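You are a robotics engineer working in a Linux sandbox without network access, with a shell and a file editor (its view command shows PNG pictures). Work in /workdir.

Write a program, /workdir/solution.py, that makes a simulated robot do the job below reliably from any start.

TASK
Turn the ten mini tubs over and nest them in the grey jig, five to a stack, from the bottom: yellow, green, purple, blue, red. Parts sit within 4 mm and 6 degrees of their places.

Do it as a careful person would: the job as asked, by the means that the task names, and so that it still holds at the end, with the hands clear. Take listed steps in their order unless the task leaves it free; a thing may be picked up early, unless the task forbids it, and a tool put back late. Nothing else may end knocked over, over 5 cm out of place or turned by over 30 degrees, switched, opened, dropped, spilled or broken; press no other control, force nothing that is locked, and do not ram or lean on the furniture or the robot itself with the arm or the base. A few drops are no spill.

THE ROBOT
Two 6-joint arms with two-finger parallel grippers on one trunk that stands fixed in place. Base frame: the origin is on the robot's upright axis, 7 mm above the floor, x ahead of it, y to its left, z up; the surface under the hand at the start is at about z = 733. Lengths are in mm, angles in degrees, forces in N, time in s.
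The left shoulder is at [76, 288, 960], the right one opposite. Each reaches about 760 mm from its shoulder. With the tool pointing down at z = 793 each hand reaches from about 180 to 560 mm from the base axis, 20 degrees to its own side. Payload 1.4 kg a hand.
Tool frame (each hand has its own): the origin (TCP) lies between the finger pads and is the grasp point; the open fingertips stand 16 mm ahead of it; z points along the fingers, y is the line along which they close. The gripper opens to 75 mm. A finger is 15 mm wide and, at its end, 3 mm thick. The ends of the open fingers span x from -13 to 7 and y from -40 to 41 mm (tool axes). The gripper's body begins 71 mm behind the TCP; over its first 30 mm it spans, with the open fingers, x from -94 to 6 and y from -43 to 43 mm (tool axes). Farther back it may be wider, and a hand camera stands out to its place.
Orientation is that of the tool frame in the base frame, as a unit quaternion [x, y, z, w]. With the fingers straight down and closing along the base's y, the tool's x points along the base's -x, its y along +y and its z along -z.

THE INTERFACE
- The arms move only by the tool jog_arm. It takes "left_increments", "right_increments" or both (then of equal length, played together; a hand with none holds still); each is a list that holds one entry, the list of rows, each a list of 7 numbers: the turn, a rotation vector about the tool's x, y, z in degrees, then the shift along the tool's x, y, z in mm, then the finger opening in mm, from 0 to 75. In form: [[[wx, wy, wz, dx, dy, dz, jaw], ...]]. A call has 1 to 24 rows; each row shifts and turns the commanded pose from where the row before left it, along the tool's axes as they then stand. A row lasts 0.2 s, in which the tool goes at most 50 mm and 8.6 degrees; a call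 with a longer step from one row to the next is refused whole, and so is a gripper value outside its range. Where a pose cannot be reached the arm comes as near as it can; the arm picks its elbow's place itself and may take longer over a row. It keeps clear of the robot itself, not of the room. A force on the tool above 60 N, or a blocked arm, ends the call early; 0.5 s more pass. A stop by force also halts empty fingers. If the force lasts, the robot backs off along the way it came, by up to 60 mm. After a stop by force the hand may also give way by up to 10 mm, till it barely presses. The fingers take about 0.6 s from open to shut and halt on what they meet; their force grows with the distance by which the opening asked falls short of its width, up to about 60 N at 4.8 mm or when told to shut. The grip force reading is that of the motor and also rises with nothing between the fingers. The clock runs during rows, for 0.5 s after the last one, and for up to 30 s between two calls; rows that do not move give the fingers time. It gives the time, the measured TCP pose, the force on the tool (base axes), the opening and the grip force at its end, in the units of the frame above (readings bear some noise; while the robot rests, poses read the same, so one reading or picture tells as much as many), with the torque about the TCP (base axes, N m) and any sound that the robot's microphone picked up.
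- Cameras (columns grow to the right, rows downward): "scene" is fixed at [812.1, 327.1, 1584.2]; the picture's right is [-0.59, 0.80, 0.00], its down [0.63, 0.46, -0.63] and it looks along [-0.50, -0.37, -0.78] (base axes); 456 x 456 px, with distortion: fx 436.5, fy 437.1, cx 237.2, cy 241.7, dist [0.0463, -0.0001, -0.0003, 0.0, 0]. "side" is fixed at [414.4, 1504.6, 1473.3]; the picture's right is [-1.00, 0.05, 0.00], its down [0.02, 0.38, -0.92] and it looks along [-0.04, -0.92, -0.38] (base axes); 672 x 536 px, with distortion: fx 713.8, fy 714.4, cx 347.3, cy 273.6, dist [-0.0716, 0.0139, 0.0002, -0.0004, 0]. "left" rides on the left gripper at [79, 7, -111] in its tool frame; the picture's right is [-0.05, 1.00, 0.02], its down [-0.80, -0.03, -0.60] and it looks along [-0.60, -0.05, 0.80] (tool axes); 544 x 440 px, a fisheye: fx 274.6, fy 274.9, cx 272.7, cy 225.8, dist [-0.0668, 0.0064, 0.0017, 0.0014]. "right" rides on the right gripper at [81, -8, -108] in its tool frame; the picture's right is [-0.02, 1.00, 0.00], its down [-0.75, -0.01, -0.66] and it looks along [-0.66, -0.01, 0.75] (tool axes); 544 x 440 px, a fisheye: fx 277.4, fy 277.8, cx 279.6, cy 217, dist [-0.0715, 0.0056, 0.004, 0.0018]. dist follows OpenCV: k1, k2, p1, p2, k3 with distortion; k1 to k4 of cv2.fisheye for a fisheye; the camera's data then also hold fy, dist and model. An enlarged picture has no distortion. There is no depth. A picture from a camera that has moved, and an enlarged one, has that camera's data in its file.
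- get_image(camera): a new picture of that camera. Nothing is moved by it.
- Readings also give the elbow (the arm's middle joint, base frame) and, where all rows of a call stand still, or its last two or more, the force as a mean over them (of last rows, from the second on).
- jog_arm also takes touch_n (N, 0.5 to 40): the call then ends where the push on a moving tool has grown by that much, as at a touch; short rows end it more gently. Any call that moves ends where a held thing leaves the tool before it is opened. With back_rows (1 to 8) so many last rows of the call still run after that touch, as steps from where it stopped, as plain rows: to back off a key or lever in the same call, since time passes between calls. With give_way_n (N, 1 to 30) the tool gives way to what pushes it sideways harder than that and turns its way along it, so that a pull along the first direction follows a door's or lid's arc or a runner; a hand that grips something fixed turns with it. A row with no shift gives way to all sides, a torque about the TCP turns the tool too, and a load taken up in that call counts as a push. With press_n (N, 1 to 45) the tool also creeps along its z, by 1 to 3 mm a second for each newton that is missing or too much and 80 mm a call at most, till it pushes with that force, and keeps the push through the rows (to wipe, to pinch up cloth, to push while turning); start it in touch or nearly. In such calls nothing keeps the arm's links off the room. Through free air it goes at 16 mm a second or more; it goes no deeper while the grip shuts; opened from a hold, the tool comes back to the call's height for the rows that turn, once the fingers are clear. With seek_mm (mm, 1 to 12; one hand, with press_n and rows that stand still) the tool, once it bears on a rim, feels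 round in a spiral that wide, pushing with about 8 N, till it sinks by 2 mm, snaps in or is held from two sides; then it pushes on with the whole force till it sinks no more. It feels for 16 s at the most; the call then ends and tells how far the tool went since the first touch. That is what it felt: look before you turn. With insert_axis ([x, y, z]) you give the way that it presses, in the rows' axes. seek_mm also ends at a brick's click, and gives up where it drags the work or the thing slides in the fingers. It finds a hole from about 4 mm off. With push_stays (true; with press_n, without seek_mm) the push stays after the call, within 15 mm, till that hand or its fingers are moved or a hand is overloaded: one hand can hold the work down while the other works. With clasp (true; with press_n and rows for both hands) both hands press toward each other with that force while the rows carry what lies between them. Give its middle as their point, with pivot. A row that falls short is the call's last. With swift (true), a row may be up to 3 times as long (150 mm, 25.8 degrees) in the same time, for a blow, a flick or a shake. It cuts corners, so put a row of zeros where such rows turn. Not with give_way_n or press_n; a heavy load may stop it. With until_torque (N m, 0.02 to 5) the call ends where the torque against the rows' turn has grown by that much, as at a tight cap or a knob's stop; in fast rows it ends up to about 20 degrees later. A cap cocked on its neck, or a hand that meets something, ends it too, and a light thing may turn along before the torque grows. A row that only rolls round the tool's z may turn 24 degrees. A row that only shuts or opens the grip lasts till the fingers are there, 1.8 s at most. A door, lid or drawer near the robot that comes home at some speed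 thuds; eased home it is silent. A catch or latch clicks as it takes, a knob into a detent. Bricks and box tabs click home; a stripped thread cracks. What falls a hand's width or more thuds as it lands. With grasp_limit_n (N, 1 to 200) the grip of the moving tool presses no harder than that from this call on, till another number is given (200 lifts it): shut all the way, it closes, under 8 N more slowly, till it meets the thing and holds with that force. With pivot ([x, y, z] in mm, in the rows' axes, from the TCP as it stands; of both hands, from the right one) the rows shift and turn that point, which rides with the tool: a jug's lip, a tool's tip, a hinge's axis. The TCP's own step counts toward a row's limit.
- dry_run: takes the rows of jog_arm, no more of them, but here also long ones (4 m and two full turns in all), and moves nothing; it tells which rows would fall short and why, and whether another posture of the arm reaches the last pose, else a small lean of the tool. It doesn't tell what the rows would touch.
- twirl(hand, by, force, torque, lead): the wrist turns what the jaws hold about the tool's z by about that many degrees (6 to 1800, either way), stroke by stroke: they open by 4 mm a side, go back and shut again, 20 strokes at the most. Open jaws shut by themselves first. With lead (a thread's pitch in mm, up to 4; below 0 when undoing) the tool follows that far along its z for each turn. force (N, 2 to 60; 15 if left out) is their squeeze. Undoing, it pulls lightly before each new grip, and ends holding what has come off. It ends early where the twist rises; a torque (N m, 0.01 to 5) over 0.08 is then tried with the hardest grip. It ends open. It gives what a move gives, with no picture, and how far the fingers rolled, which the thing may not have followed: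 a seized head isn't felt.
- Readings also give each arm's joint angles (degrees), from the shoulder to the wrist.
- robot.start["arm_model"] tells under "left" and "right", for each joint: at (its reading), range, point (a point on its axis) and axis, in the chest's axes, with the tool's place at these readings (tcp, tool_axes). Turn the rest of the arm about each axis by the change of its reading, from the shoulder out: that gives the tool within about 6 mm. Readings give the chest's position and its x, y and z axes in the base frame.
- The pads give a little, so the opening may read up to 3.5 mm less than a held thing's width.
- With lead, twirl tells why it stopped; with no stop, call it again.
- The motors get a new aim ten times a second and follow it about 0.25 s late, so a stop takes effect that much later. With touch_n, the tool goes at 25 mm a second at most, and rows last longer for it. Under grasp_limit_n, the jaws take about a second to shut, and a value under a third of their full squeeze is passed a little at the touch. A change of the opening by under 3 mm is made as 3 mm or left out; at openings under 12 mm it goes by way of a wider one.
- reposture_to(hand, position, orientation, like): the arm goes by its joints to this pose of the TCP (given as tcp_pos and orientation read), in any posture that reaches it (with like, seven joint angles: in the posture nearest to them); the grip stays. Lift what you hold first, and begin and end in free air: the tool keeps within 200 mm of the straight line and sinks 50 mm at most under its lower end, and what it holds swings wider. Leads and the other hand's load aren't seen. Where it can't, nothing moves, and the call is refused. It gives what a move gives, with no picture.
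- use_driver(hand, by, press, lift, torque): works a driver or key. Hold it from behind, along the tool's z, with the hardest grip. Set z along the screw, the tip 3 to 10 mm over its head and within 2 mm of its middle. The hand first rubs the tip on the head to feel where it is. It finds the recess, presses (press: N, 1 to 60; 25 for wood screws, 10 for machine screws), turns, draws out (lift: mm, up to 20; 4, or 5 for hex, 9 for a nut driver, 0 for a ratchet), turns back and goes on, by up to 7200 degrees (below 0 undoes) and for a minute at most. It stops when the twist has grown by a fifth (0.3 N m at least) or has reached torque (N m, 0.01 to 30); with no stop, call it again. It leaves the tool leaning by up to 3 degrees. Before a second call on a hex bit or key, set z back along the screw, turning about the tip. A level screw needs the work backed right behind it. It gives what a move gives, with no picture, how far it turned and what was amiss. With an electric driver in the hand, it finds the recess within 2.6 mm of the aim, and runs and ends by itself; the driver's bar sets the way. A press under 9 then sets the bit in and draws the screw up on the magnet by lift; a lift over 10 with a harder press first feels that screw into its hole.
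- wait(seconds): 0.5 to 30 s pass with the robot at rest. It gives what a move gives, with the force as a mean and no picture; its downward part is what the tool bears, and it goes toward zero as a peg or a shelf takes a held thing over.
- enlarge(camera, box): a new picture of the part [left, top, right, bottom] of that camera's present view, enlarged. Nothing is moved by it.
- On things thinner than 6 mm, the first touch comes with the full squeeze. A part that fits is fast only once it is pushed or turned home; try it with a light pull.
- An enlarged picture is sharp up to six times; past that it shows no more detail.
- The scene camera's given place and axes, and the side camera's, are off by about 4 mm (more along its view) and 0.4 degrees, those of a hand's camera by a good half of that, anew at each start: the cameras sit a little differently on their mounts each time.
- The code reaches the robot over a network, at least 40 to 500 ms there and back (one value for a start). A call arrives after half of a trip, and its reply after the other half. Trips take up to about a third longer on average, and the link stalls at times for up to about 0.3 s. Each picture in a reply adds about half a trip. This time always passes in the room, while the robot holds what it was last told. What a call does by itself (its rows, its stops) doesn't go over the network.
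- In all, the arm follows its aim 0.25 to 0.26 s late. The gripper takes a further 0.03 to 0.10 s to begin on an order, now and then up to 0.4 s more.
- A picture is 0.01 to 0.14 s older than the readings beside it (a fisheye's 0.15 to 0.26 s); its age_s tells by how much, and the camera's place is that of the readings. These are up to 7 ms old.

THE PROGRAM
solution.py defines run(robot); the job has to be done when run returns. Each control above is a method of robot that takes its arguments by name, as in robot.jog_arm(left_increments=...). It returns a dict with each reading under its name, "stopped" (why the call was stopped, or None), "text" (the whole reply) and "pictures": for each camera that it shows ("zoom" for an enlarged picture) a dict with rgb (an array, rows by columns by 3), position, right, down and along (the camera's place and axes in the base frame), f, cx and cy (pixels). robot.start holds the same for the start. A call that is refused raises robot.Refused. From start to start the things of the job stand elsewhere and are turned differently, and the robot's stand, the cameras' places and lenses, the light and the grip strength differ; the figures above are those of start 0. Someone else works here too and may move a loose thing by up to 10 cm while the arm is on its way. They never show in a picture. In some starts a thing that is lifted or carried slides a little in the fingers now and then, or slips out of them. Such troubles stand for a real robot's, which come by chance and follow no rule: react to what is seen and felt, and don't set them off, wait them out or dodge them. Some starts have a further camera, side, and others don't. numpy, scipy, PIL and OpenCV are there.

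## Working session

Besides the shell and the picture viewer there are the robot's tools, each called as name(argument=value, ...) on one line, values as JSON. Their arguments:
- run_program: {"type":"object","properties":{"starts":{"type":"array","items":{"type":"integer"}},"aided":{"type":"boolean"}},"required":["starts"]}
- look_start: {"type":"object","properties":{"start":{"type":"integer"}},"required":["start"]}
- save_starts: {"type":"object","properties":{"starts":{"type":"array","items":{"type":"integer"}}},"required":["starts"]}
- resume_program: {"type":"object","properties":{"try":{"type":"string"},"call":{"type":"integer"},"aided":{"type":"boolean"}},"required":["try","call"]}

Start 0 reads:
t: 0.0
left_tcp_pos: [323.7, 78.6, 951.9]
left_orientation: [0.006, 1.0, -0.004, 0.005]
left_force: [0.7, -0.9, -0.1]
left_torque: [0.0, 0.03, 0.0]
left_opening: 75.0
left_gripper_force: 0.1
left_joint angles: [35.7, 23.2, 0.0, 82.8, 73.2, 89.9, 35.0]
left_elbow: [161.0, 227.1, 1202.8]
right_tcp_pos: [343.0, -193.8, 976.8]
right_orientation: [-0.005, 1.0, 0.011, 0.004]
right_force: [-0.7, -0.6, -0.3]
right_torque: [0.04, -0.01, -0.01]
right_opening: 75.0
right_gripper_force: 0.0
right_joint angles: [17.6, 15.0, 0.0, 88.2, 76.0, 88.9, 17.0]
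right_elbow: [143.9, -273.2, 1214.9]
chest position: [-0.0, 0.1, 960.0]
chest axes: [[1.0, -0.0003, 0.0], [0.0003, 1.0, 0.0], [0.0, 0.0, 1.0]]
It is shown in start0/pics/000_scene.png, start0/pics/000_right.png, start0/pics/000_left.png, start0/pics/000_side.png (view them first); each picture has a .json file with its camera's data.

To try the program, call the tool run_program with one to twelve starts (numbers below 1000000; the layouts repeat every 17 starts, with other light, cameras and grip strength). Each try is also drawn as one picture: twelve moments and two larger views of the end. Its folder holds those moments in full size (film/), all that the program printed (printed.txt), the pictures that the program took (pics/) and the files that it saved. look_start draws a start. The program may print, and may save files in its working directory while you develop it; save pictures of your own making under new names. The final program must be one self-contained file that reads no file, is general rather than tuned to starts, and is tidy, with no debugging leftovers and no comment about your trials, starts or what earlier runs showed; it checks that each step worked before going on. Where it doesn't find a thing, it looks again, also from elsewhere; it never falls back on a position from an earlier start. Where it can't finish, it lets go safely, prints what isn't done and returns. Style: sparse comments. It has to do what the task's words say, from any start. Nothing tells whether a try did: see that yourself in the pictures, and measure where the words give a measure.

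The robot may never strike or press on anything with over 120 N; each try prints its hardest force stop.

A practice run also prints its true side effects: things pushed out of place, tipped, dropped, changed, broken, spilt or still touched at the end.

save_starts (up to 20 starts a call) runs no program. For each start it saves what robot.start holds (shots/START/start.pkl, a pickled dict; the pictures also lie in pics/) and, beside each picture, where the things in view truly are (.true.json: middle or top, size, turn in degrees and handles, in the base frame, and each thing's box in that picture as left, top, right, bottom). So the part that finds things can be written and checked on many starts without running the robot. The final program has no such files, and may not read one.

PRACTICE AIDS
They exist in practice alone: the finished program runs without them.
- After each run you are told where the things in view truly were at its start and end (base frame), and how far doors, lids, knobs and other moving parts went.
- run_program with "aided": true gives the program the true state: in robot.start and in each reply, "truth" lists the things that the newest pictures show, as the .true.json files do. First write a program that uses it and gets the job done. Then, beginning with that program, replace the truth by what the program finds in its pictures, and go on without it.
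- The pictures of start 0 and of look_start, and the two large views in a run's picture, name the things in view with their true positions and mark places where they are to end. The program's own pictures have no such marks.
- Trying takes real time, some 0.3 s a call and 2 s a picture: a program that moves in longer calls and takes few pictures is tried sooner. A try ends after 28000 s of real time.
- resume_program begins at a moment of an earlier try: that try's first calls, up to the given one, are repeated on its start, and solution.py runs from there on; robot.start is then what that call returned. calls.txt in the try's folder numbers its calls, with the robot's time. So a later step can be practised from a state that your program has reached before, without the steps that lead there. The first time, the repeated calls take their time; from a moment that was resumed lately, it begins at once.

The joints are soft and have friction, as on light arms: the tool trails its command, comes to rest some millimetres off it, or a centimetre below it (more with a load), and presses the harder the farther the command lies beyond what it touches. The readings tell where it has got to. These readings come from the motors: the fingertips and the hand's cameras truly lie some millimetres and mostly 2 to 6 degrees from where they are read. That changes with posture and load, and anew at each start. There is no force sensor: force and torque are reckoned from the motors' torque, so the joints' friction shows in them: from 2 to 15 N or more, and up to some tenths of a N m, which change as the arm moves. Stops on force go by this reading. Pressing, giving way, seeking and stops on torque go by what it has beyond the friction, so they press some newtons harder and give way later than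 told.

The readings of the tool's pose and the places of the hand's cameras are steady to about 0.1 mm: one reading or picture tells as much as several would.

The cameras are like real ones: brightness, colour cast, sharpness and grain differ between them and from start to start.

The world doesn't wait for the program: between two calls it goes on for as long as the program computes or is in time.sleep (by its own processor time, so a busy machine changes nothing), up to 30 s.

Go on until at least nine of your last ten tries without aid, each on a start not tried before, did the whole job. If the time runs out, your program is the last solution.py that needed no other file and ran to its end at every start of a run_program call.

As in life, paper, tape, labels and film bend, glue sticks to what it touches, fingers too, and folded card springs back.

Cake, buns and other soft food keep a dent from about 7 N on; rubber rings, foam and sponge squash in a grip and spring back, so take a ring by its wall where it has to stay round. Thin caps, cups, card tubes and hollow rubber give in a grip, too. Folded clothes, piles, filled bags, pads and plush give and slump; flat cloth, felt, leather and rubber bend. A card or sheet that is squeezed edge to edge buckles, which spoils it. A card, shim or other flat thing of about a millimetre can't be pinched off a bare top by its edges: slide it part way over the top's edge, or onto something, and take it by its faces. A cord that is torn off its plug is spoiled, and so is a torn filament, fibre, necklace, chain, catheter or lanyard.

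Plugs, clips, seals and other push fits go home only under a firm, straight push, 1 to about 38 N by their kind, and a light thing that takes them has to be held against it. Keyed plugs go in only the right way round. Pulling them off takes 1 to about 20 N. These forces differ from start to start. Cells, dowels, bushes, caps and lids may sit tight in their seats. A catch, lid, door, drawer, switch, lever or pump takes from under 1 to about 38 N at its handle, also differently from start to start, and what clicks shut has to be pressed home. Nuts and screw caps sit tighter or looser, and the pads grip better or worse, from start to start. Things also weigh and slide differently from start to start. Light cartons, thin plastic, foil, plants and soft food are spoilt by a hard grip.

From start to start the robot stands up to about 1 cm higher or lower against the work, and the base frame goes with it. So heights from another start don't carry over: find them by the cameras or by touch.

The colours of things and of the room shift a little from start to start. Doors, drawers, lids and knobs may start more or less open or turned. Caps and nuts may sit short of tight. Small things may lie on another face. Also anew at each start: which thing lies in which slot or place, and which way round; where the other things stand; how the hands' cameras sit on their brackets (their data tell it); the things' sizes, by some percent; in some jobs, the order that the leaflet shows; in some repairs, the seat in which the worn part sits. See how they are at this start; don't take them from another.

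```bash
cd /workdir; ls -laR . | head -60; cat start0/pics/*.json; nproc; python3 -c "import cv2, scipy, numpy; print(cv2.__version__, scipy.__version__, numpy.__version__)"; pip list 2>/dev/null
```

```text
.:
total 16
drwxr-xr-x  4 agent agent 4096 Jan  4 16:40 .
drwxr-xr-x 22 root  root  4096 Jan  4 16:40 ..
drwxr-xr-x  2 agent agent 4096 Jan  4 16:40 pics
drwxr-xr-x  3 agent agent 4096 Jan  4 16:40 start0

./pics:
total 8
drwxr-xr-x 2 agent agent 4096 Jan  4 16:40 .
drwxr-xr-x 4 agent agent 4096 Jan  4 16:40 ..

./start0:
total 12
drwxr-xr-x 3 agent agent 4096 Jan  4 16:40 .
drwxr-xr-x 4 agent agent 4096 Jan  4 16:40 ..
drwxr-xr-x 2 agent agent 4096 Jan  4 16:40 pics

./start0/pics:
total 1348
drwxr-xr-x 2 agent agent   4096 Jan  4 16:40 .
drwxr-xr-x 3 agent agent   4096 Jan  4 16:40 ..
-rw-r--r-- 1 agent agent    271 Jan  1  1970 000_left.json
-rw-r--r-- 1 agent agent 310023 Jan  1  1970 000_left.png
-rw-r--r-- 1 agent agent    272 Jan  1  1970 000_right.json
-rw-r--r-- 1 agent agent 265240 Jan  1  1970 000_right.png
-rw-r--r-- 1 agent agent    272 Jan  1  1970 000_scene.json
-rw-r--r-- 1 agent agent 286763 Jan  1  1970 000_scene.png
-rw-r--r-- 1 agent agent    276 Jan  1  1970 000_side.json
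-rw-r--r-- 1 agent agent 483858 Jan  1  1970 000_side.png
{"position": [243.7, 86.3, 1061.6], "right": [0.063, 0.9976, -0.0297], "down": [0.7897, -0.0317, 0.6126], "along": [0.6102, -0.062, -0.7898], "f": 274.6, "cx": 272.7, "cy": 225.8, "fy": 274.9, "dist": [-0.0668, 0.0064, 0.0017, 0.0014], "model": "fisheye", "age_s": 0.174}{"position": [260.3, -205.0, 1082.5], "right": [0.0058, 0.9996, 0.0271], "down": [0.7424, -0.0225, 0.6696], "along": [0.6699, 0.0162, -0.7423], "f": 277.4, "cx": 279.6, "cy": 217.0, "fy": 277.8, "dist": [-0.0715, 0.0056, 0.004, 0.0018], "model": "fisheye", "age_s": 0.191}{"position": [812.1, 327.1, 1584.2], "right": [-0.5935, 0.8048, 0.0], "down": [0.6268, 0.4622, -0.6273], "along": [-0.5049, -0.3723, -0.7788], "f": 436.5, "cx": 237.2, "cy": 241.7, "fy": 437.1, "dist": [0.0463, -0.0001, -0.0003, 0.0, 0], "model": "radial", "age_s": 0.049}{"position": [414.4, 1504.6, 1473.3], "right": [-0.9989, 0.0462, 0.0], "down": [0.0177, 0.3817, -0.9241], "along": [-0.0427, -0.9231, -0.3821], "f": 713.8, "cx": 347.3, "cy": 273.6, "fy": 714.4, "dist": [-0.0716, 0.0139, 0.0002, -0.0004, 0], "model": "radial", "age_s": 0.094}2
4.12.0 1.16.1 2.3.5
```

View /workdir/start0/pics/000_scene.png

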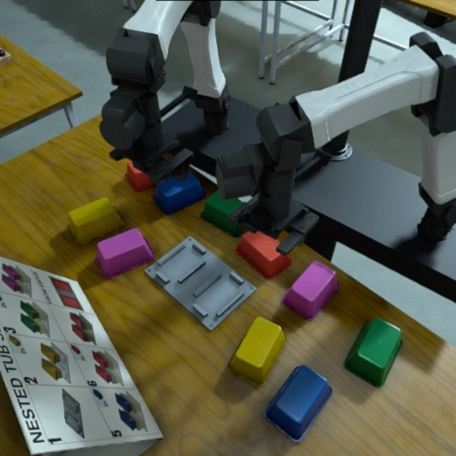

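View /workdir/start0/pics/000_right.png

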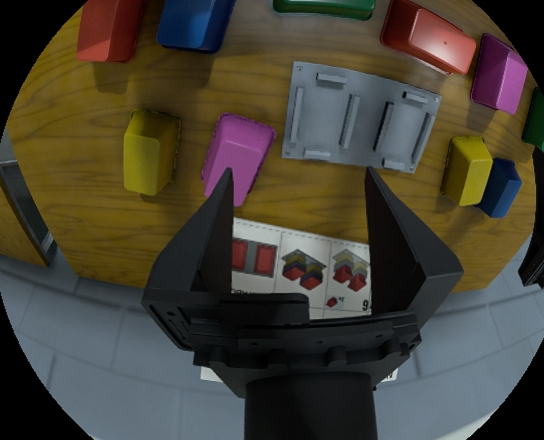

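View /workdir/start0/pics/000_left.png

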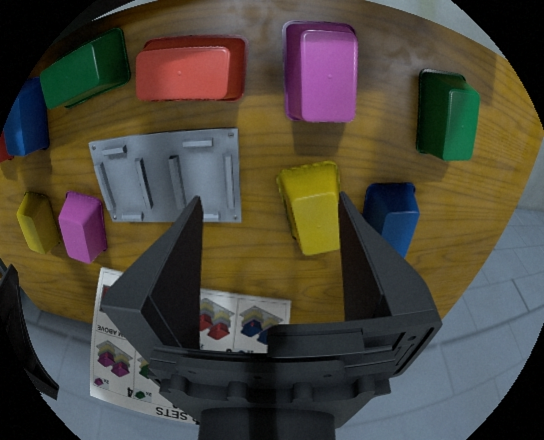

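View /workdir/start0/pics/000_side.png

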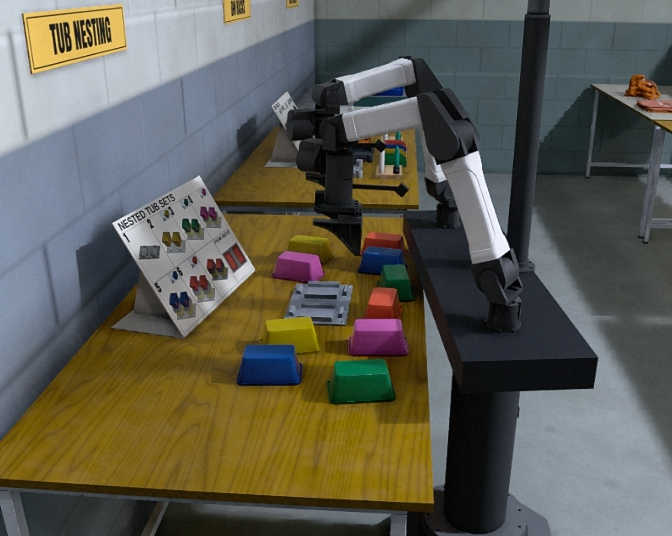

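save_starts(starts=[0,1,2,3,4,5,6,7,8,9,10,11,12,13,14,15,16])

```text
shots/0: start.pkl, 
shots/1: start.pkl, 
shots/2: start.pkl, 
shots/3: start.pkl, 
shots/4: start.pkl, pics/000_scene.true.json, pics/000_right.true.json, pics/000_left.true.json, pics/000_side.true.json
shots/5: start.pkl, 
shots/6: start.pkl, pics/000_scene.true.json, pics/000_right.true.json, pics/000_left.true.json, pics/000_side.true.json
shots/7: start.pkl, pics/000_scene.true.json, pics/000_right.true.json, pics/000_left.true.json, pics/000_side.true.json
shots/8: start.pkl, 
shots/9: start.pkl, 
shots/10: start.pkl, 
shots/11: start.pkl, 
shots/12: start.pkl, 
shots/13: start.pkl, 
shots/14: start.pkl, 
shots/15: start.pkl, 
shots/16: start.pkl, 
```

look_start(start=0)

```text
t: 0.0
left_tcp_pos: [323.7, 78.6, 951.9]
left_orientation: [0.006, 1.0, -0.004, 0.005]
left_force: [0.7, -0.9, -0.1]
left_torque: [0.0, 0.03, 0.0]
left_opening: 75.0
left_gripper_force: 0.1
left_joint angles: [35.7, 23.2, 0.0, 82.8, 73.2, 89.9, 35.0]
left_elbow: [161.0, 227.1, 1202.8]
right_tcp_pos: [343.0, -193.8, 976.8]
right_orientation: [-0.005, 1.0, 0.011, 0.004]
right_force: [-0.7, -0.6, -0.3]
right_torque: [0.04, -0.01, -0.01]
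right_opening: 75.0
right_gripper_force: 0.0
right_joint angles: [17.6, 15.0, 0.0, 88.2, 76.0, 88.9, 17.0]
right_elbow: [143.9, -273.2, 1214.9]
chest position: [-0.0, 0.1, 960.0]
chest axes: [[1.0, -0.0003, 0.0], [0.0003, 1.0, 0.0], [0.0, 0.0, 1.0]]
pictures: runs/002_start0/pics/000_scene.png, runs/002_start0/pics/000_right.png, runs/002_start0/pics/000_left.png, runs/002_start0/pics/000_side.png
```

```bash
cd /workdir; find shots runs | head -80; cat shots/4/pics/000_scene.true.json; echo; python3 -c "
import pickle
d=pickle.load(open('shots/0/start.pkl','rb'))
for k,v in d.items():
    if k=='pictures':
        for c,p in v.items(): print(c,{a:(b if a!='rgb' else b.shape) for a,b in p.items()})
    else: print(k,v)
"
```

```text
shots
shots/3
shots/3/start.pkl
shots/3/pics
shots/3/pics/000_scene.png
shots/3/pics/000_left.json
shots/3/pics/000_left.png
shots/3/pics/000_scene.json
shots/3/pics/000_right.png
shots/3/pics/000_side.json
shots/3/pics/000_right.json
shots/3/pics/000_side.png
shots/8
shots/8/start.pkl
shots/8/pics
shots/8/pics/000_scene.png
shots/8/pics/000_left.json
shots/8/pics/000_left.png
shots/8/pics/000_scene.json
shots/8/pics/000_right.png
shots/8/pics/000_side.json
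shots/8/pics/000_right.json
shots/8/pics/000_side.png
shots/5
shots/5/start.pkl
shots/5/pics
shots/5/pics/000_scene.png
shots/5/pics/000_left.json
shots/5/pics/000_left.png
shots/5/pics/000_scene.json
shots/5/pics/000_right.png
shots/5/pics/000_side.json
shots/5/pics/000_right.json
shots/5/pics/000_side.png
shots/9
shots/9/start.pkl
shots/9/pics
shots/9/pics/000_scene.png
shots/9/pics/000_left.json
shots/9/pics/000_left.png
shots/9/pics/000_scene.json
shots/9/pics/000_right.png
shots/9/pics/000_side.json
shots/9/pics/000_right.json
shots/9/pics/000_side.png
shots/2
shots/2/start.pkl
shots/2/pics
shots/2/pics/000_scene.png
shots/2/pics/000_left.json
shots/2/pics/000_left.png
shots/2/pics/000_scene.json
shots/2/pics/000_right.png
shots/2/pics/000_side.json
shots/2/pics/000_right.json
shots/2/pics/000_side.png
shots/11
shots/11/start.pkl
shots/11/pics
shots/11/pics/000_scene.png
shots/11/pics/000_left.json
shots/11/pics/000_left.png
shots/11/pics/000_scene.json
shots/11/pics/000_right.png
shots/11/pics/000_side.json
shots/11/pics/000_right.json
shots/11/pics/000_side.png
shots/13
shots/13/start.pkl
shots/13/pics
shots/13/pics/000_scene.png
shots/13/pics/000_left.json
shots/13/pics/000_left.png
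shots/13/pics/000_scene.json
shots/13/pics/000_right.png
shots/13/pics/000_side.json
shots/13/pics/000_right.json
shots/13/pics/000_side.png
shots/6
shots/6/start.pkl
{"time_s": 0.0, "things": [{"name": "mini tub", "centre": [459.0, 198.0, 757.0], "size": [124.0, 82.0, 53.0], "yaw": -16.0, "tilt": 180, "foot_top_z": [730.0, 784.0], "box": [300, 136, 352, 179]}, {"name": "mini tub", "centre": [460.0, -316.0, 757.0], "size": [124.0, 82.0, 53.0], "yaw": -10.0, "tilt": 180, "foot_top_z": [730.0, 784.0], "box": [311, 320, 392, 385]}, {"name": "mini tub", "centre": [243.0, -46.0, 757.0], "size": [124.0, 82.0, 53.0], "yaw": -87.0, "tilt": 180, "foot_top_z": [730.0, 784.0], "box": [207, 201, 249, 257]}, {"name": "mini tub", "centre": [255.0, 382.0, 757.0], "size": [124.0, 82.0, 53.0], "yaw": -18.0, "tilt": 180, "foot_top_z": [730.0, 784.0], "box": [215, 99, 266, 129]}, {"name": "mini tub", "centre": [286.0, 243.0, 757.0], "size": [124.0, 82.0, 53.0], "yaw": 13.0, "tilt": 180, "foot_top_z": [730.0, 784.0], "box": [225, 126, 275, 162]}, {"name": "mini tub", "centre": [389.0, -176.0, 757.0], "size": [124.0, 82.0, 53.0], "yaw": -1.0, "tilt": 180, "foot_top_z": [730.0, 784.0], "box": [270, 257, 339, 306]}, {"name": "mini tub", "centre": [241.0, -195.0, 757.0], "size": [124.0, 82.0, 53.0], "yaw": -3.0, "tilt": 180, "foot_top_z": [730.0, 784.0], "box": [187, 261, 258, 312]}, {"name": "mini tub", "centre": [484.0, 363.0, 757.0], "size": [124.0, 82.0, 53.0], "yaw": -9.0, "tilt": 180, "foot_top_z": [730.0, 784.0], "box": [315, 104, 353, 137]}, {"name": "mini tub", "centre": [238.0, 105.0, 757.0], "size": [124.0, 82.0, 53.0], "yaw": -95.0, "tilt": 180, "foot_top_z": [730.0, 784.0], "box": [207, 155, 250, 206]}, {"name": "mini tub", "centre": [285.0, -375.0, 757.0], "size": [124.0, 82.0, 53.0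], "yaw": -24.0, "tilt": 180, "foot_top_z": [730.0, 784.0], "box": [200, 343, 288, 422]}, {"name": "leaflet", "centre": [661.0, -13.0, 873.0], "size": [451.0, 207.0, 285.0], "yaw": -94.0, "tilt": 0, "foot_top_z": [730.0, 1015.0], "box": [372, 64, 470, 322]}]}
stopped None
text t: 0.0
left_tcp_pos: [323.7, 78.6, 951.9]
left_orientation: [0.006, 1.0, -0.004, 0.005]
left_force: [0.7, -0.9, -0.1]
left_torque: [0.0, 0.03, 0.0]
left_opening: 75.0
left_gripper_force: 0.1
left_joint angles: [35.7, 23.2, 0.0, 82.8, 73.2, 89.9, 35.0]
left_elbow: [161.0, 227.1, 1202.8]
right_tcp_pos: [343.0, -193.8, 976.8]
right_orientation: [-0.005, 1.0, 0.011, 0.004]
right_force: [-0.7, -0.6, -0.3]
right_torque: [0.04, -0.01, -0.01]
right_opening: 75.0
right_gripper_force: 0.0
right_joint angles: [17.6, 15.0, 0.0, 88.2, 76.0, 88.9, 17.0]
right_elbow: [143.9, -273.2, 1214.9]
chest position: [-0.0, 0.1, 960.0]
chest axes: [[1.0, -0.0003, 0.0], [0.0003, 1.0, 0.0], [0.0, 0.0, 1.0]]
t 0.0
left_tcp_pos [323.7, 78.6, 951.9]
left_orientation [0.006, 1.0, -0.004, 0.005]
left_force [0.7, -0.9, -0.1]
left_torque [0.0, 0.03, 0.0]
left_opening 75.0
left_gripper_force 0.1
left_joint angles [35.7, 23.2, 0.0, 82.8, 73.2, 89.9, 35.0]
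left_elbow [161.0, 227.1, 1202.8]
right_tcp_pos [343.0, -193.8, 976.8]
right_orientation [-0.005, 1.0, 0.011, 0.004]
right_force [-0.7, -0.6, -0.3]
right_torque [0.04, -0.01, -0.01]
right_opening 75.0
right_gripper_force 0.0
right_joint angles [17.6, 15.0, 0.0, 88.2, 76.0, 88.9, 17.0]
right_elbow [143.9, -273.2, 1214.9]
chest position [-0.0, 0.1, 960.0]
chest axes [[1.0, -0.0003, 0.0], [0.0003, 1.0, 0.0], [0.0, 0.0, 1.0]]
scene {'position': array([ 812.1,  327.1, 1584.2]), 'right': array([-0.5935,  0.8048,  0.    ]), 'down': array([ 0.6268,  0.4622, -0.6273]), 'along': array([-0.5049, -0.3723, -0.7788]), 'f': 436.5, 'cx': 237.2, 'cy': 241.7, 'fy': 437.1, 'dist': array([ 0.0463, -0.0001, -0.0003,  0.    ,  0.    ]), 'model': 'radial', 'age_s': 0.049, 'rgb': (456, 456, 3)}
right {'position': array([ 260.3, -205. , 1082.5]), 'right': array([0.0058, 0.9996, 0.0271]), 'down': array([ 0.7424, -0.0225,  0.6696]), 'along': array([ 0.6699,  0.0162, -0.7423]), 'f': 277.4, 'cx': 279.6, 'cy': 217.0, 'fy': 277.8, 'dist': array([-0.0715,  0.0056,  0.004 ,  0.0018]), 'model': 'fisheye', 'age_s': 0.191, 'rgb': (440, 544, 3)}
left {'position': array([ 243.7,   86.3, 1061.6]), 'right': array([ 0.063 ,  0.9976, -0.0297]), 'down': array([ 0.7897, -0.0317,  0.6126]), 'along': array([ 0.6102, -0.062 , -0.7898]), 'f': 274.6, 'cx': 272.7, 'cy': 225.8, 'fy': 274.9, 'dist': array([-0.0668,  0.0064,  0.0017,  0.0014]), 'model': 'fisheye', 'age_s': 0.174, 'rgb': (440, 544, 3)}
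side {'position': array([ 414.4, 1504.6, 1473.3]), 'right': array([-0.9989,  0.0462,  0.    ]), 'down': array([ 0.0177,  0.3817, -0.9241]), 'along': array([-0.0427, -0.9231, -0.3821]), 'f': 713.8, 'cx': 347.3, 'cy': 273.6, 'fy': 714.4, 'dist': array([-0.0716,  0.0139,  0.0002, -0.0004,  0.    ]), 'model': 'radial', 'age_s': 0.094, 'rgb': (536, 672, 3)}
arm_model {'left': {'at': [35.75, 23.23, 0.0, 82.77, 73.22, 89.93, 35.05], 'range': [[-148.0, 173.0], [-88.0, 118.0], [0.0, 0.0], [2.0, 175.0], [-88.0, 88.0], [2.0, 178.0], [-118.0, 118.0]], 'point': [[60.0, 300.0, -40.9], [76.2, 288.3, 0.0], [76.2, 288.3, 0.0], [160.7, 227.5, 242.6], [365.3, 80.2, 232.7], [398.2, 56.6, 159.3], [366.5, 79.3, 123.4]], 'axis': [[0.0, 0.0, -1.0], [0.5842, 0.8116, 0.0], [0.0, 0.0, 0.0], [0.5842, 0.8116, 0.0], [0.5842, 0.8116, 0.0], [0.8115, -0.5842, 0.0136], [-0.0102, 0.009, 0.9999]], 'slides': [False, False, False, False, False, False, False], 'tcp': [323.8, 78.7, -8.0], 'tool_axes': [[-0.9999, 0.0122, -0.0103], [0.0123, 0.9999, -0.0089], [0.0102, -0.009, -0.9999]]}, 'right': {'at': [17.59, 15.0, 0.0, 88.17, 76.02, 88.94, 17.0], 'range': [[-148.0, 173.0], [-88.0, 118.0], [0.0, 0.0], [2.0, 175.0], [-88.0, 88.0], [2.0, 178.0], [-118.0, 118.0]], 'point': [[60.0, -300.0, -40.9], [79.1, -293.9, 0.0], [79.1, -293.9, 0.0], [144.2, -273.3, 255.0], [384.6, -197.1, 257.6], [423.3, -184.8, 184.2], [385.9, -196.0, 148.3]], 'axis': [[0.0, 0.0, 1.0], [-0.3022, 0.9533, 0.0], [0.0, 0.0, 0.0], [-0.3022, 0.9533, 0.0], [-0.3022, 0.9533, 0.0], [-0.9532, -0.3021, -0.0141], [0.0078, 0.0219, -0.9997]], 'slides': [False, False, False, False, False, False, False], 'tcp': [342.9, -193.6, 17.0], 'tool_axes': [[-0.9999, -0.0103, -0.0081], [-0.0105, 0.9997, 0.0218], [0.0078, 0.0219, -0.9997]]}}
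```

View /workdir/runs/002_start0/pics/000_scene.png

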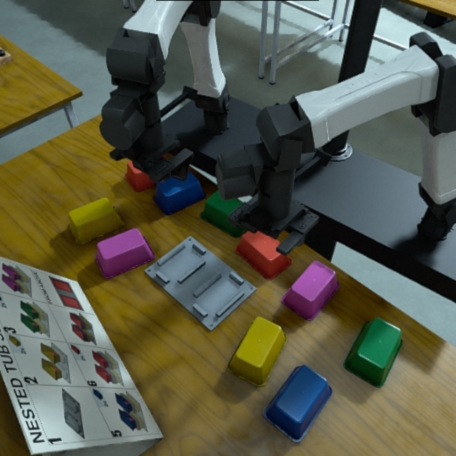

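```bash
cd /workdir; for s in 4 6 7; do for c in scene left right side; do echo == $s $c; python3 -c "
import json
for t in json.load(open('shots/$s/pics/000_$c.true.json'))['things']: print(t)
"; done; done 2>&1 | head -90; python3 -c "
from PIL import Image
import os
ims=[Image.open(f'shots/{s}/pics/000_scene.png') for s in range(17)]
print([i.size for i in ims]); print([os.path.exists(f'shots/{s}/pics/000_side.png') for s in range(17)])
W=Image.new('RGB',(456*3,456*3))
for i,im in enumerate(ims[:9]): W.paste(im,(456*(i%3),456*(i//3)))
W.save('pics/m1.png')
W=Image.new('RGB',(456*3,456*3))
for i,im in enumerate(ims[9:]): W.paste(im,(456*(i%3),456*(i//3)))
W.save('pics/m2.png')
"
```

```text
== 4 scene
{'name': 'mini tub', 'centre': [459.0, 198.0, 757.0], 'size': [124.0, 82.0, 53.0], 'yaw': -16.0, 'tilt': 180, 'foot_top_z': [730.0, 784.0], 'box': [300, 136, 352, 179]}
{'name': 'mini tub', 'centre': [460.0, -316.0, 757.0], 'size': [124.0, 82.0, 53.0], 'yaw': -10.0, 'tilt': 180, 'foot_top_z': [730.0, 784.0], 'box': [311, 320, 392, 385]}
{'name': 'mini tub', 'centre': [243.0, -46.0, 757.0], 'size': [124.0, 82.0, 53.0], 'yaw': -87.0, 'tilt': 180, 'foot_top_z': [730.0, 784.0], 'box': [207, 201, 249, 257]}
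{'name': 'mini tub', 'centre': [255.0, 382.0, 757.0], 'size': [124.0, 82.0, 53.0], 'yaw': -18.0, 'tilt': 180, 'foot_top_z': [730.0, 784.0], 'box': [215, 99, 266, 129]}
{'name': 'mini tub', 'centre': [286.0, 243.0, 757.0], 'size': [124.0, 82.0, 53.0], 'yaw': 13.0, 'tilt': 180, 'foot_top_z': [730.0, 784.0], 'box': [225, 126, 275, 162]}
{'name': 'mini tub', 'centre': [389.0, -176.0, 757.0], 'size': [124.0, 82.0, 53.0], 'yaw': -1.0, 'tilt': 180, 'foot_top_z': [730.0, 784.0], 'box': [270, 257, 339, 306]}
{'name': 'mini tub', 'centre': [241.0, -195.0, 757.0], 'size': [124.0, 82.0, 53.0], 'yaw': -3.0, 'tilt': 180, 'foot_top_z': [730.0, 784.0], 'box': [187, 261, 258, 312]}
{'name': 'mini tub', 'centre': [484.0, 363.0, 757.0], 'size': [124.0, 82.0, 53.0], 'yaw': -9.0, 'tilt': 180, 'foot_top_z': [730.0, 784.0], 'box': [315, 104, 353, 137]}
{'name': 'mini tub', 'centre': [238.0, 105.0, 757.0], 'size': [124.0, 82.0, 53.0], 'yaw': -95.0, 'tilt': 180, 'foot_top_z': [730.0, 784.0], 'box': [207, 155, 250, 206]}
{'name': 'mini tub', 'centre': [285.0, -375.0, 757.0], 'size': [124.0, 82.0, 53.0], 'yaw': -24.0, 'tilt': 180, 'foot_top_z': [730.0, 784.0], 'box': [200, 343, 288, 422]}
{'name': 'leaflet', 'centre': [661.0, -13.0, 873.0], 'size': [451.0, 207.0, 285.0], 'yaw': -94.0, 'tilt': 0, 'foot_top_z': [730.0, 1015.0], 'box': [372, 64, 470, 322]}
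== 4 left
{'name': 'mini tub', 'centre': [459.0, 198.0, 757.0], 'size': [124.0, 82.0, 53.0], 'yaw': -16.0, 'tilt': 180, 'foot_top_z': [730.0, 784.0], 'box': [226, 150, 297, 243]}
{'name': 'mini tub', 'centre': [460.0, -316.0, 757.0], 'size': [124.0, 82.0, 53.0], 'yaw': -10.0, 'tilt': 180, 'foot_top_z': [730.0, 784.0], 'box': [4, 183, 47, 245]}
{'name': 'mini tub', 'centre': [243.0, -46.0, 757.0], 'size': [124.0, 82.0, 53.0], 'yaw': -87.0, 'tilt': 180, 'foot_top_z': [730.0, 784.0], 'box': [17, 32, 122, 129]}
{'name': 'mini tub', 'centre': [255.0, 382.0, 757.0], 'size': [124.0, 82.0, 53.0], 'yaw': -18.0, 'tilt': 180, 'foot_top_z': [730.0, 784.0], 'box': [335, -15, 470, 119]}
{'name': 'mini tub', 'centre': [286.0, 243.0, 757.0], 'size': [124.0, 82.0, 53.0], 'yaw': 13.0, 'tilt': 180, 'foot_top_z': [730.0, 784.0], 'box': [233, 12, 333, 126]}
{'name': 'mini tub', 'centre': [389.0, -176.0, 757.0], 'size': [124.0, 82.0, 53.0], 'yaw': -1.0, 'tilt': 180, 'foot_top_z': [730.0, 784.0], 'box': [15, 138, 78, 215]}
{'name': 'mini tub', 'centre': [241.0, -195.0, 757.0], 'size': [124.0, 82.0, 53.0], 'yaw': -3.0, 'tilt': 180, 'foot_top_z': [730.0, 784.0], 'box': [-24, 53, 58, 158]}
{'name': 'mini tub', 'centre': [484.0, 363.0, 757.0], 'size': [124.0, 82.0, 53.0], 'yaw': -9.0, 'tilt': 180, 'foot_top_z': [730.0, 784.0], 'box': [335, 163, 406, 234]}
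{'name': 'mini tub', 'centre': [238.0, 105.0, 757.0], 'size': [124.0, 82.0, 53.0], 'yaw': -95.0, 'tilt': 180, 'foot_top_z': [730.0, 784.0], 'box': [92, 7, 220, 91]}
{'name': 'mini tub', 'centre': [285.0, -375.0, 757.0], 'size': [124.0, 82.0, 53.0], 'yaw': -24.0, 'tilt': 180, 'foot_top_z': [730.0, 784.0], 'box': [-35, 106, 12, 186]}
{'name': 'leaflet', 'centre': [661.0, -13.0, 873.0], 'size': [451.0, 207.0, 285.0], 'yaw': -94.0, 'tilt': 0, 'foot_top_z': [730.0, 1015.0], 'box': [29, 235, 277, 426]}
== 4 right
{'name': 'mini tub', 'centre': [459.0, 198.0, 757.0], 'size': [124.0, 82.0, 53.0], 'yaw': -16.0, 'tilt': 180, 'foot_top_z': [730.0, 784.0], 'box': [440, 180, 516, 276]}
{'name': 'mini tub', 'centre': [460.0, -316.0, 757.0], 'size': [124.0, 82.0, 53.0], 'yaw': -10.0, 'tilt': 180, 'foot_top_z': [730.0, 784.0], 'box': [93, 121, 160, 222]}
{'name': 'mini tub', 'centre': [243.0, -46.0, 757.0], 'size': [124.0, 82.0, 53.0], 'yaw': -87.0, 'tilt': 180, 'foot_top_z': [730.0, 784.0], 'box': [292, -17, 436, 75]}
{'name': 'mini tub', 'centre': [255.0, 382.0, 757.0], 'size': [124.0, 82.0, 53.0], 'yaw': -18.0, 'tilt': 180, 'foot_top_z': [730.0, 784.0], 'box': [550, 102, 589, 189]}
{'name': 'mini tub', 'centre': [286.0, 243.0, 757.0], 'size': [124.0, 82.0, 53.0], 'yaw': 13.0, 'tilt': 180, 'foot_top_z': [730.0, 784.0], 'box': [493, 67, 580, 189]}
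{'name': 'mini tub', 'centre': [389.0, -176.0, 757.0], 'size': [124.0, 82.0, 53.0], 'yaw': -1.0, 'tilt': 180, 'foot_top_z': [730.0, 784.0], 'box': [178, 75, 262, 192]}
{'name': 'mini tub', 'centre': [241.0, -195.0, 757.0], 'size': [124.0, 82.0, 53.0], 'yaw': -3.0, 'tilt': 180, 'foot_top_z': [730.0, 784.0], 'box': [144, -43, 260, 75]}
{'name': 'mini tub', 'centre': [484.0, 363.0, 757.0], 'size': [124.0, 82.0, 53.0], 'yaw': -9.0, 'tilt': 180, 'foot_top_z': [730.0, 784.0], 'box': [500, 216, 558, 292]}
{'name': 'mini tub', 'centre': [238.0, 105.0, 757.0], 'size': [124.0, 82.0, 53.0], 'yaw': -95.0, 'tilt': 180, 'foot_top_z': [730.0, 784.0], 'box': [410, 2, 546, 128]}
{'name': 'mini tub', 'centre': [285.0, -375.0, 757.0], 'size': [124.0, 82.0, 53.0], 'yaw': -24.0, 'tilt': 180, 'foot_top_z': [730.0, 784.0], 'box': [35, -2, 136, 125]}
{'name': 'leaflet', 'centre': [661.0, -13.0, 873.0], 'size': [451.0, 207.0, 285.0], 'yaw': -94.0, 'tilt': 0, 'foot_top_z': [730.0, 1015.0], 'box': [117, 228, 471, 453]}
== 4 side
{'name': 'mini tub', 'centre': [459.0, 198.0, 757.0], 'size': [124.0, 82.0, 53.0], 'yaw': -16.0, 'tilt': 180, 'foot_top_z': [730.0, 784.0], 'box': [194, 297, 275, 355]}
{'name': 'mini tub', 'centre': [460.0, -316.0, 757.0], 'size': [124.0, 82.0, 53.0], 'yaw': -10.0, 'tilt': 180, 'foot_top_z': [730.0, 784.0], 'box': [304, 209, 363, 240]}
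{'name': 'mini tub', 'centre': [243.0, -46.0, 757.0], 'size': [124.0, 82.0, 53.0], 'yaw': -87.0, 'tilt': 180, 'foot_top_z': [730.0, 784.0], 'box': [372, 259, 415, 301]}
{'name': 'mini tub', 'centre': [255.0, 382.0, 757.0], 'size': [124.0, 82.0, 53.0], 'yaw': -18.0, 'tilt': 180, 'foot_top_z': [730.0, 784.0], 'box': [257, 367, 356, 446]}
{'name': 'mini tub', 'centre': [286.0, 243.0, 757.0], 'size': [124.0, 82.0, 53.0], 'yaw': 13.0, 'tilt': 180, 'foot_top_z': [730.0, 784.0], 'box': [278, 327, 361, 380]}
{'name': 'mini tub', 'centre': [389.0, -176.0, 757.0], 'size': [124.0, 82.0, 53.0], 'yaw': -1.0, 'tilt': 180, 'foot_top_z': [730.0, 784.0], 'box': [311, 232, 374, 271]}
{'name': 'mini tub', 'centre': [241.0, -195.0, 757.0], 'size': [124.0, 82.0, 53.0], 'yaw': -3.0, 'tilt': 180, 'foot_top_z': [730.0, 784.0], 'box': [379, 237, 419, 274]}
{'name': 'mini tub', 'centre': [484.0, 363.0, 757.0], 'size': [124.0, 82.0, 53.0], 'yaw': -9.0, 'tilt': 180, 'foot_top_z': [730.0, 784.0], 'box': [124, 339, 216, 405]}
{'name': 'mini tub', 'centre': [238.0, 105.0, 757.0], 'size': [124.0, 82.0, 53.0], 'yaw': -95.0, 'tilt': 180, 'foot_top_z': [730.0, 784.0], 'box': [345, 291, 399, 349]}
{'name': 'mini tub', 'centre': [285.0, -375.0, 757.0], 'size': [124.0, 82.0, 53.0], 'yaw': -24.0, 'tilt': 180, 'foot_top_z': [730.0, 784.0], 'box': [383, 208, 422, 239]}
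{'name': 'leaflet', 'centre': [661.0, -13.0, 873.0], 'size': [451.0, 207.0, 285.0], 'yaw': -94.0, 'tilt': 0, 'foot_top_z': [730.0, 1015.0], 'box': [72, 116, 285, 331]}
== 6 scene
{'name': 'mini tub', 'centre': [437.0, 274.0, 762.0], 'size': [139.0, 92.0, 60.0], 'yaw': 27.0, 'tilt': 180, 'foot_top_z': [732.0, 792.0], 'box': [223, 124, 282, 168]}
{'name': 'mini tub', 'centre': [571.0, -267.0, 762.0], 'size': [139.0, 92.0, 60.0], 'yaw': 0.0, 'tilt': 180, 'foot_top_z': [732.0, 792.0], 'box': [298, 289, 386, 348]}
{'name': 'mini tub', 'centre': [284.0, -69.0, 762.0], 'size': [139.0, 92.0, 60.0], 'yaw': -76.0, 'tilt': 180, 'foot_top_z': [732.0, 792.0], 'box': [159, 206, 212, 272]}
{'name': 'mini tub', 'centre': [224.0, 370.0, 762.0], 'size': [139.0, 92.0, 60.0], 'yaw': 12.0, 'tilt': 180, 'foot_top_z': [732.0, 792.0], 'box': [148, 107, 201, 140]}
{'name': 'mini tub', 'centre': [236.0, 254.0, 762.0], 'size': [139.0, 92.0, 60.0], 'yaw': 20.0, 'tilt': 180, 'foot_top_z': [732.0, 792.0], 'box': [145, 129, 205, 167]}
{'name': 'mini tub', 'centre': [520.0, -140.0, 762.0], 'size': [139.0, 92.0, 60.0], 'yaw': 16.0, 'tilt': 180, 'foot_top_z': [732.0, 792.0], 'box': [263, 235, 343, 294]}
{'name': 'mini tub', 'centre': [329.0, -214.0, 762.0], 'size': [139.0, 92.0, 60.0], 'yaw': 10.0, 'tilt': 180, 'foot_top_z': [732.0, 792.0], 'box': [165, 264, 244, 326]}
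{'name': 'mini tub', 'centre': [452.0, 409.0, 762.0], 'size': [139.0, 92.0, 60.0], 'yaw': 24.0, 'tilt': 180, 'foot_top_z': [732.0, 792.0], 'box': [229, 100, 284, 132]}
{'name': 'mini tub', 'centre': [245.0, 101.0, 762.0], 'size': [139.0, 92.0, 60.0], 'yaw': -60.0, 'tilt': 180, 'foot_top_z': [732.0, 792.0], 'box': [146, 159, 202, 212]}
{'name': 'mini tub', 'centre': [359.0, -379.0, 762.0], 'size': [139.0, 92.0, 60.0], 'yaw': 39.0, 'tilt': 180, 'foot_top_z': [732.0, 792.0], 'box': [168, 332, 267, 432]}
{'name': 'leaflet', 'centre': [716.0, 68.0, 864.0], 'size': [419.0, 192.0, 265.0], 'yaw': -72.0, 'tilt': 0, 'foot_top_z': [732.0, 996.0], 'box': [302, 49, 477, 280]}
== 6 left
{'name': 'mini tub', 'centre': [437.0, 274.0, 762.0], 'size': [139.0, 92.0, 60.0], 'yaw': 27.0, 'tilt': 180, 'foot_top_z': [732.0, 792.0], 'box': [261, 128, 366, 253]}
{'name': 'mini tub', 'centre': [571.0, -267.0, 762.0], 'size': [139.0, 92.0, 60.0], 'yaw': 0.0, 'tilt': 180, 'foot_top_z': [732.0, 792.0], 'box': [22, 251, 84, 327]}
{'name': 'mini tub', 'centre': [284.0, -69.0, 762.0], 'size': [139.0, 92.0, 60.0], 'yaw': -76.0, 'tilt': 180, 'foot_top_z': [732.0, 792.0], 'box': [8, 65, 110, 180]}
{'name': 'mini tub', 'centre': [224.0, 370.0, 762.0], 'size': [139.0, 92.0, 60.0], 'yaw': 12.0, 'tilt': 180, 'foot_top_z': [732.0, 792.0], 'box': [328, -42, 454, 93]}
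{'name': 'mini tub', 'centre': [236.0, 254.0, 762.0], 'size': [139.0, 92.0, 60.0], 'yaw': 20.0, 'tilt': 180, 'foot_top_z': [732.0, 792.0], 'box': [212, -28, 350, 97]}
{'name': 'mini tub', 'centre': [520.0, -140.0, 762.0], 'size': [139.0, 92.0, 60.0], 'yaw': 16.0, 'tilt': 180, 'foot_top_z': [732.0, 792.0], 'box': [41, 225, 120, 315]}
{'name': 'mini tub', 'centre': [329.0, -214.0, 762.0], 'size': [139.0, 92.0, 60.0], 'yaw': 10.0, 'tilt': 180, 'foot_top_z': [732.0, 792.0], 'box': [-17, 120, 51, 225]}
{'name': 'mini tub', 'centre': [452.0, 409.0, 762.0], 'size': [139.0, 92.0, 60.0], 'yaw': 24.0, 'tilt': 180, 'foot_top_z': [732.0, 792.0], 'box': [366, 129, 448, 246]}
{'name': 'mini tub', 'centre': [245.0, 101.0, 762.0], 'size': [139.0, 92.0, 60.0], 'yaw': -60.0, 'tilt': 180, 'foot_top_z': [732.0, 792.0], 'box': [77, -8, 225, 132]}
{'name': 'mini tub', 'centre': [359.0, -379.0, 762.0], 'size': [139.0, 92.0, 60.0], 'yaw': 39.0, 'tilt': 180, 'foot_top_z': [732.0, 792.0], 'box': [-19, 167, 9, 246]}
{'name': 'leaflet', 'centre': [716.0, 68.0, 864.0], 'size': [419.0, 192.0, 265.0], 'yaw': -72.0, 'tilt': 0, 'foot_top_z': [732.0, 996.0], 'box': [91, 254, 333, 464]}
== 6 right
{'name': 'mini tub', 'centre': [437.0, 274.0, 762.0], 'size': [139.0, 92.0, 60.0], 'yaw': 27.0, 'tilt': 180, 'foot_top_z': [732.0, 792.0], 'box': [406, 189, 457, 269]}
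{'name': 'mini tub', 'centre': [571.0, -267.0, 762.0], 'size': [139.0, 92.0, 60.0], 'yaw': 0.0, 'tilt': 180, 'foot_top_z': [732.0, 792.0], 'box': [110, 228, 158, 277]}
{'name': 'mini tub', 'centre': [284.0, -69.0, 762.0], 'size': [139.0, 92.0, 60.0], 'yaw': -76.0, 'tilt': 180, 'foot_top_z': [732.0, 792.0], 'box': [195, 76, 311, 157]}
{'name': 'mini tub', 'centre': [224.0, 370.0, 762.0], 'size': [139.0, 92.0, 60.0], 'yaw': 12.0, 'tilt': 180, 'foot_top_z': [732.0, 792.0], 'box': [474, 92, 542, 182]}
{'name': 'mini tub', 'centre': [236.0, 254.0, 762.0], 'size': [139.0, 92.0, 60.0], 'yaw': 20.0, 'tilt': 180, 'foot_top_z': [732.0, 792.0], 'box': [425, 73, 505, 176]}
{'name': 'mini tub', 'centre': [520.0, -140.0, 762.0], 'size': [139.0, 92.0, 60.0], 'yaw': 16.0, 'tilt': 180, 'foot_top_z': [732.0, 792.0], 'box': [165, 209, 234, 293]}
{'name': 'mini tub', 'centre': [329.0, -214.0, 762.0], 'size': [139.0, 92.0, 60.0], 'yaw': 10.0, 'tilt': 180, 'foot_top_z': [732.0, 792.0], 'box': [104, 84, 195, 193]}
{'name': 'mini tub', 'centre': [452.0, 409.0, 762.0], 'size': [139.0, 92.0, 60.0], 'yaw': 24.0, 'tilt': 180, 'foot_top_z': [732.0, 792.0], 'box': [450, 204, 497, 270]}
{'name': 'mini tub', 'centre': [245.0, 101.0, 762.0], 'size': [139.0, 92.0, 60.0], 'yaw': -60.0, 'tilt': 180, 'foot_top_z': [732.0, 792.0], 'box': [326, 58, 438, 156]}
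{'name': 'mini tub', 'centre': [359.0, -379.0, 762.0], 'size': [139.0, 92.0, 60.0], 'yaw': 39.0, 'tilt': 180, 'foot_top_z': [732.0, 792.0], 'box': [24, 98, 113, 206]}
{'name': 'leaflet', 'centre': [716.0, 68.0, 864.0], 'size': [419.0, 192.0, 265.0], 'yaw': -72.0, 'tilt': 0, 'foot_top_z': [732.0, 996.0], 'box': [194, 275, 435, 417]}
== 6 side
{'name': 'mini tub', 'centre': [437.0, 274.0, 762.0], 'size': [139.0, 92.0, 60.0], 'yaw': 27.0, 'tilt': 180, 'foot_top_z': [732.0, 792.0], 'box': [335, 215, 392, 253]}
{'name': 'mini tub', 'centre': [571.0, -267.0, 762.0], 'size': [139.0, 92.0, 60.0], 'yaw': 0.0, 'tilt': 180, 'foot_top_z': [732.0, 792.0], 'box': [433, 307, 506, 353]}
{'name': 'mini tub', 'centre': [284.0, -69.0, 762.0], 'size': [139.0, 92.0, 60.0], 'yaw': -76.0, 'tilt': 180, 'foot_top_z': [732.0, 792.0], 'box': [296, 271, 347, 322]}
{'name': 'mini tub', 'centre': [224.0, 370.0, 762.0], 'size': [139.0, 92.0, 60.0], 'yaw': 12.0, 'tilt': 180, 'foot_top_z': [732.0, 792.0], 'box': [263, 208, 306, 242]}
{'name': 'mini tub', 'centre': [236.0, 254.0, 762.0], 'size': [139.0, 92.0, 60.0], 'yaw': 20.0, 'tilt': 180, 'foot_top_z': [732.0, 792.0], 'box': [266, 222, 320, 260]}
[(456, 456), (456, 456), (456, 456), (456, 456), (456, 456), (456, 456), (456, 456), (456, 456), (456, 456), (456, 456), (456, 456), (456, 456), (456, 456), (456, 456), (456, 456), (456, 456), (456, 456)]
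[True, True, True, True, True, True, True, True, True, True, True, True, True, True, True, True, True]
```

View /workdir/pics/m1.png

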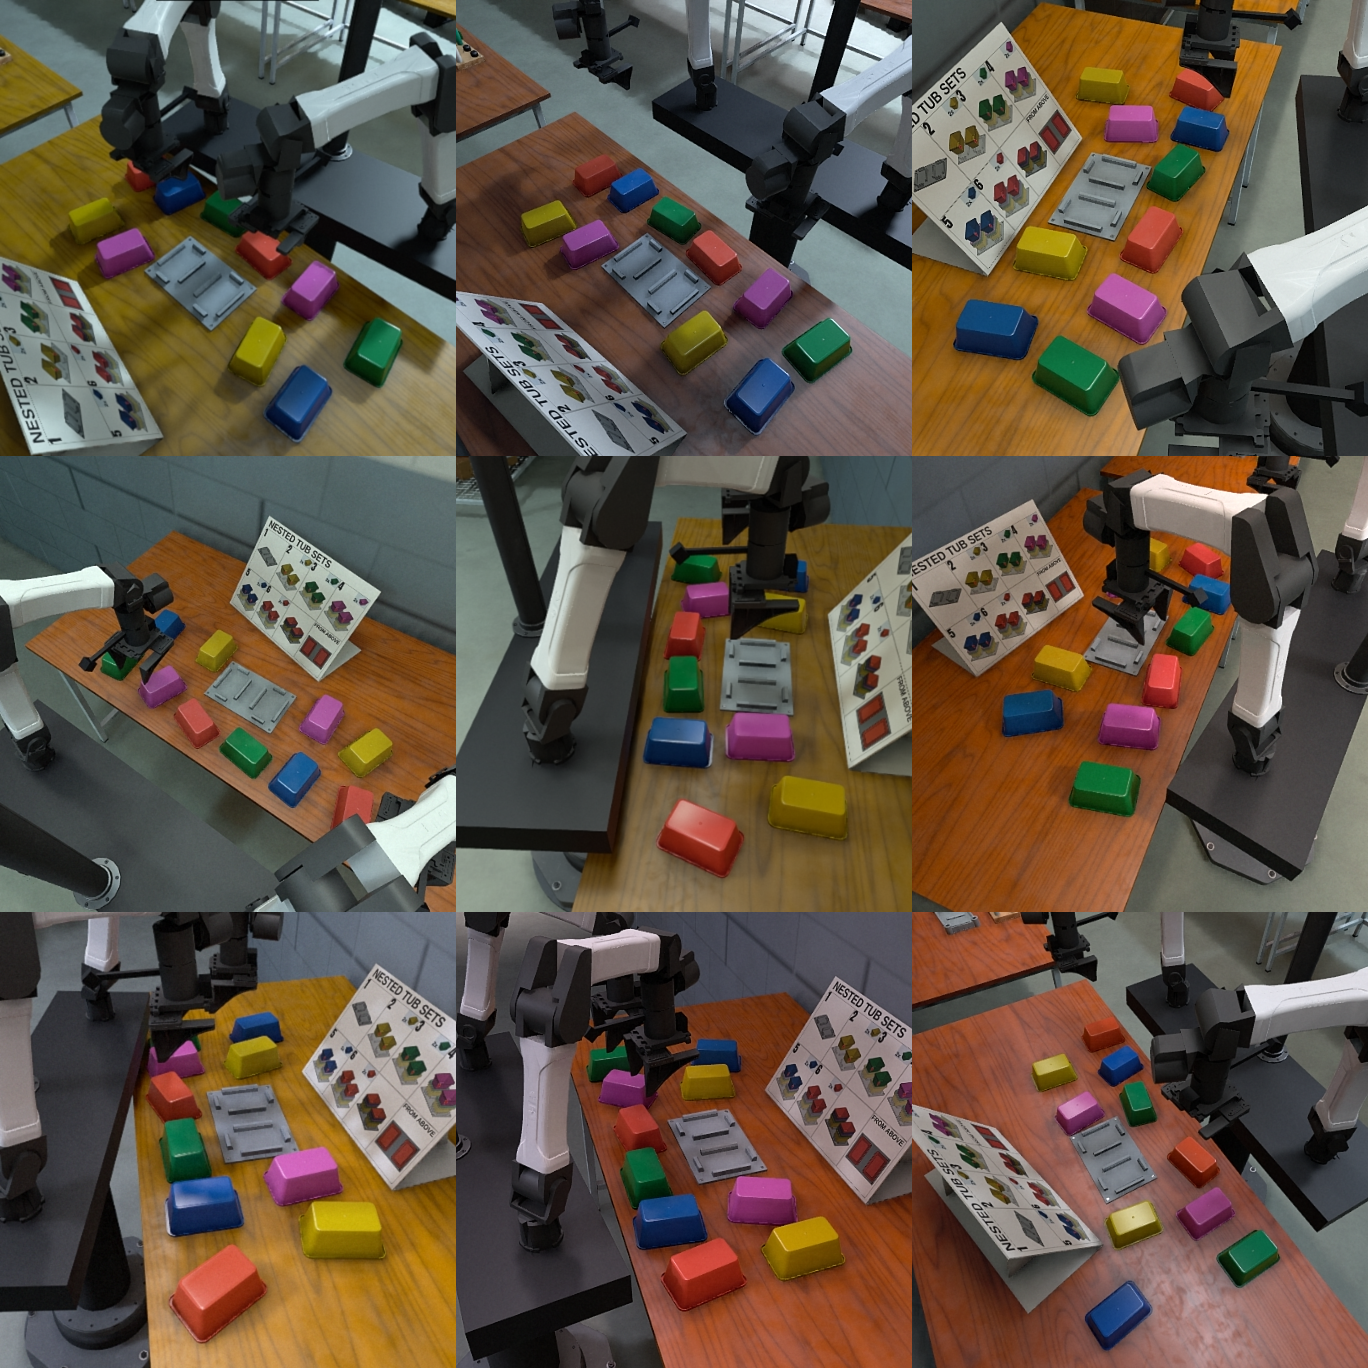

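```bash
cd /workdir; cat > solution.py <<'EOF'
import numpy as np, time
def run(robot):
    s=robot.start
    print(s.keys()); 
    for t in s.get('truth',[]): print(t)
    print([a for a in dir(robot) if not a.startswith('_')])
    r=robot.jog_arm(left_increments=[[[0,0,0,0,0,0,75]]])
    print(r.keys(), r['pictures'].keys()); print(r['text'])
    r=robot.enlarge(camera='side',box=[230,310,410,410]); print(r['text']); print({k:(v if k!='rgb' else v.shape) for k,v in r['pictures']['zoom'].items()})
    r=robot.enlarge(camera='scene',box=[140,225,260,335])
    r=robot.enlarge(camera='side',box=[105,170,265,340])
    r=robot.get_image(camera='left'); print(r['text']); print(r.keys())
    r=robot.dry_run(left_increments=[[[0,0,0,-600,0,0,75]]]); print(r['text'])
EOF
```

```text
(no output)
```

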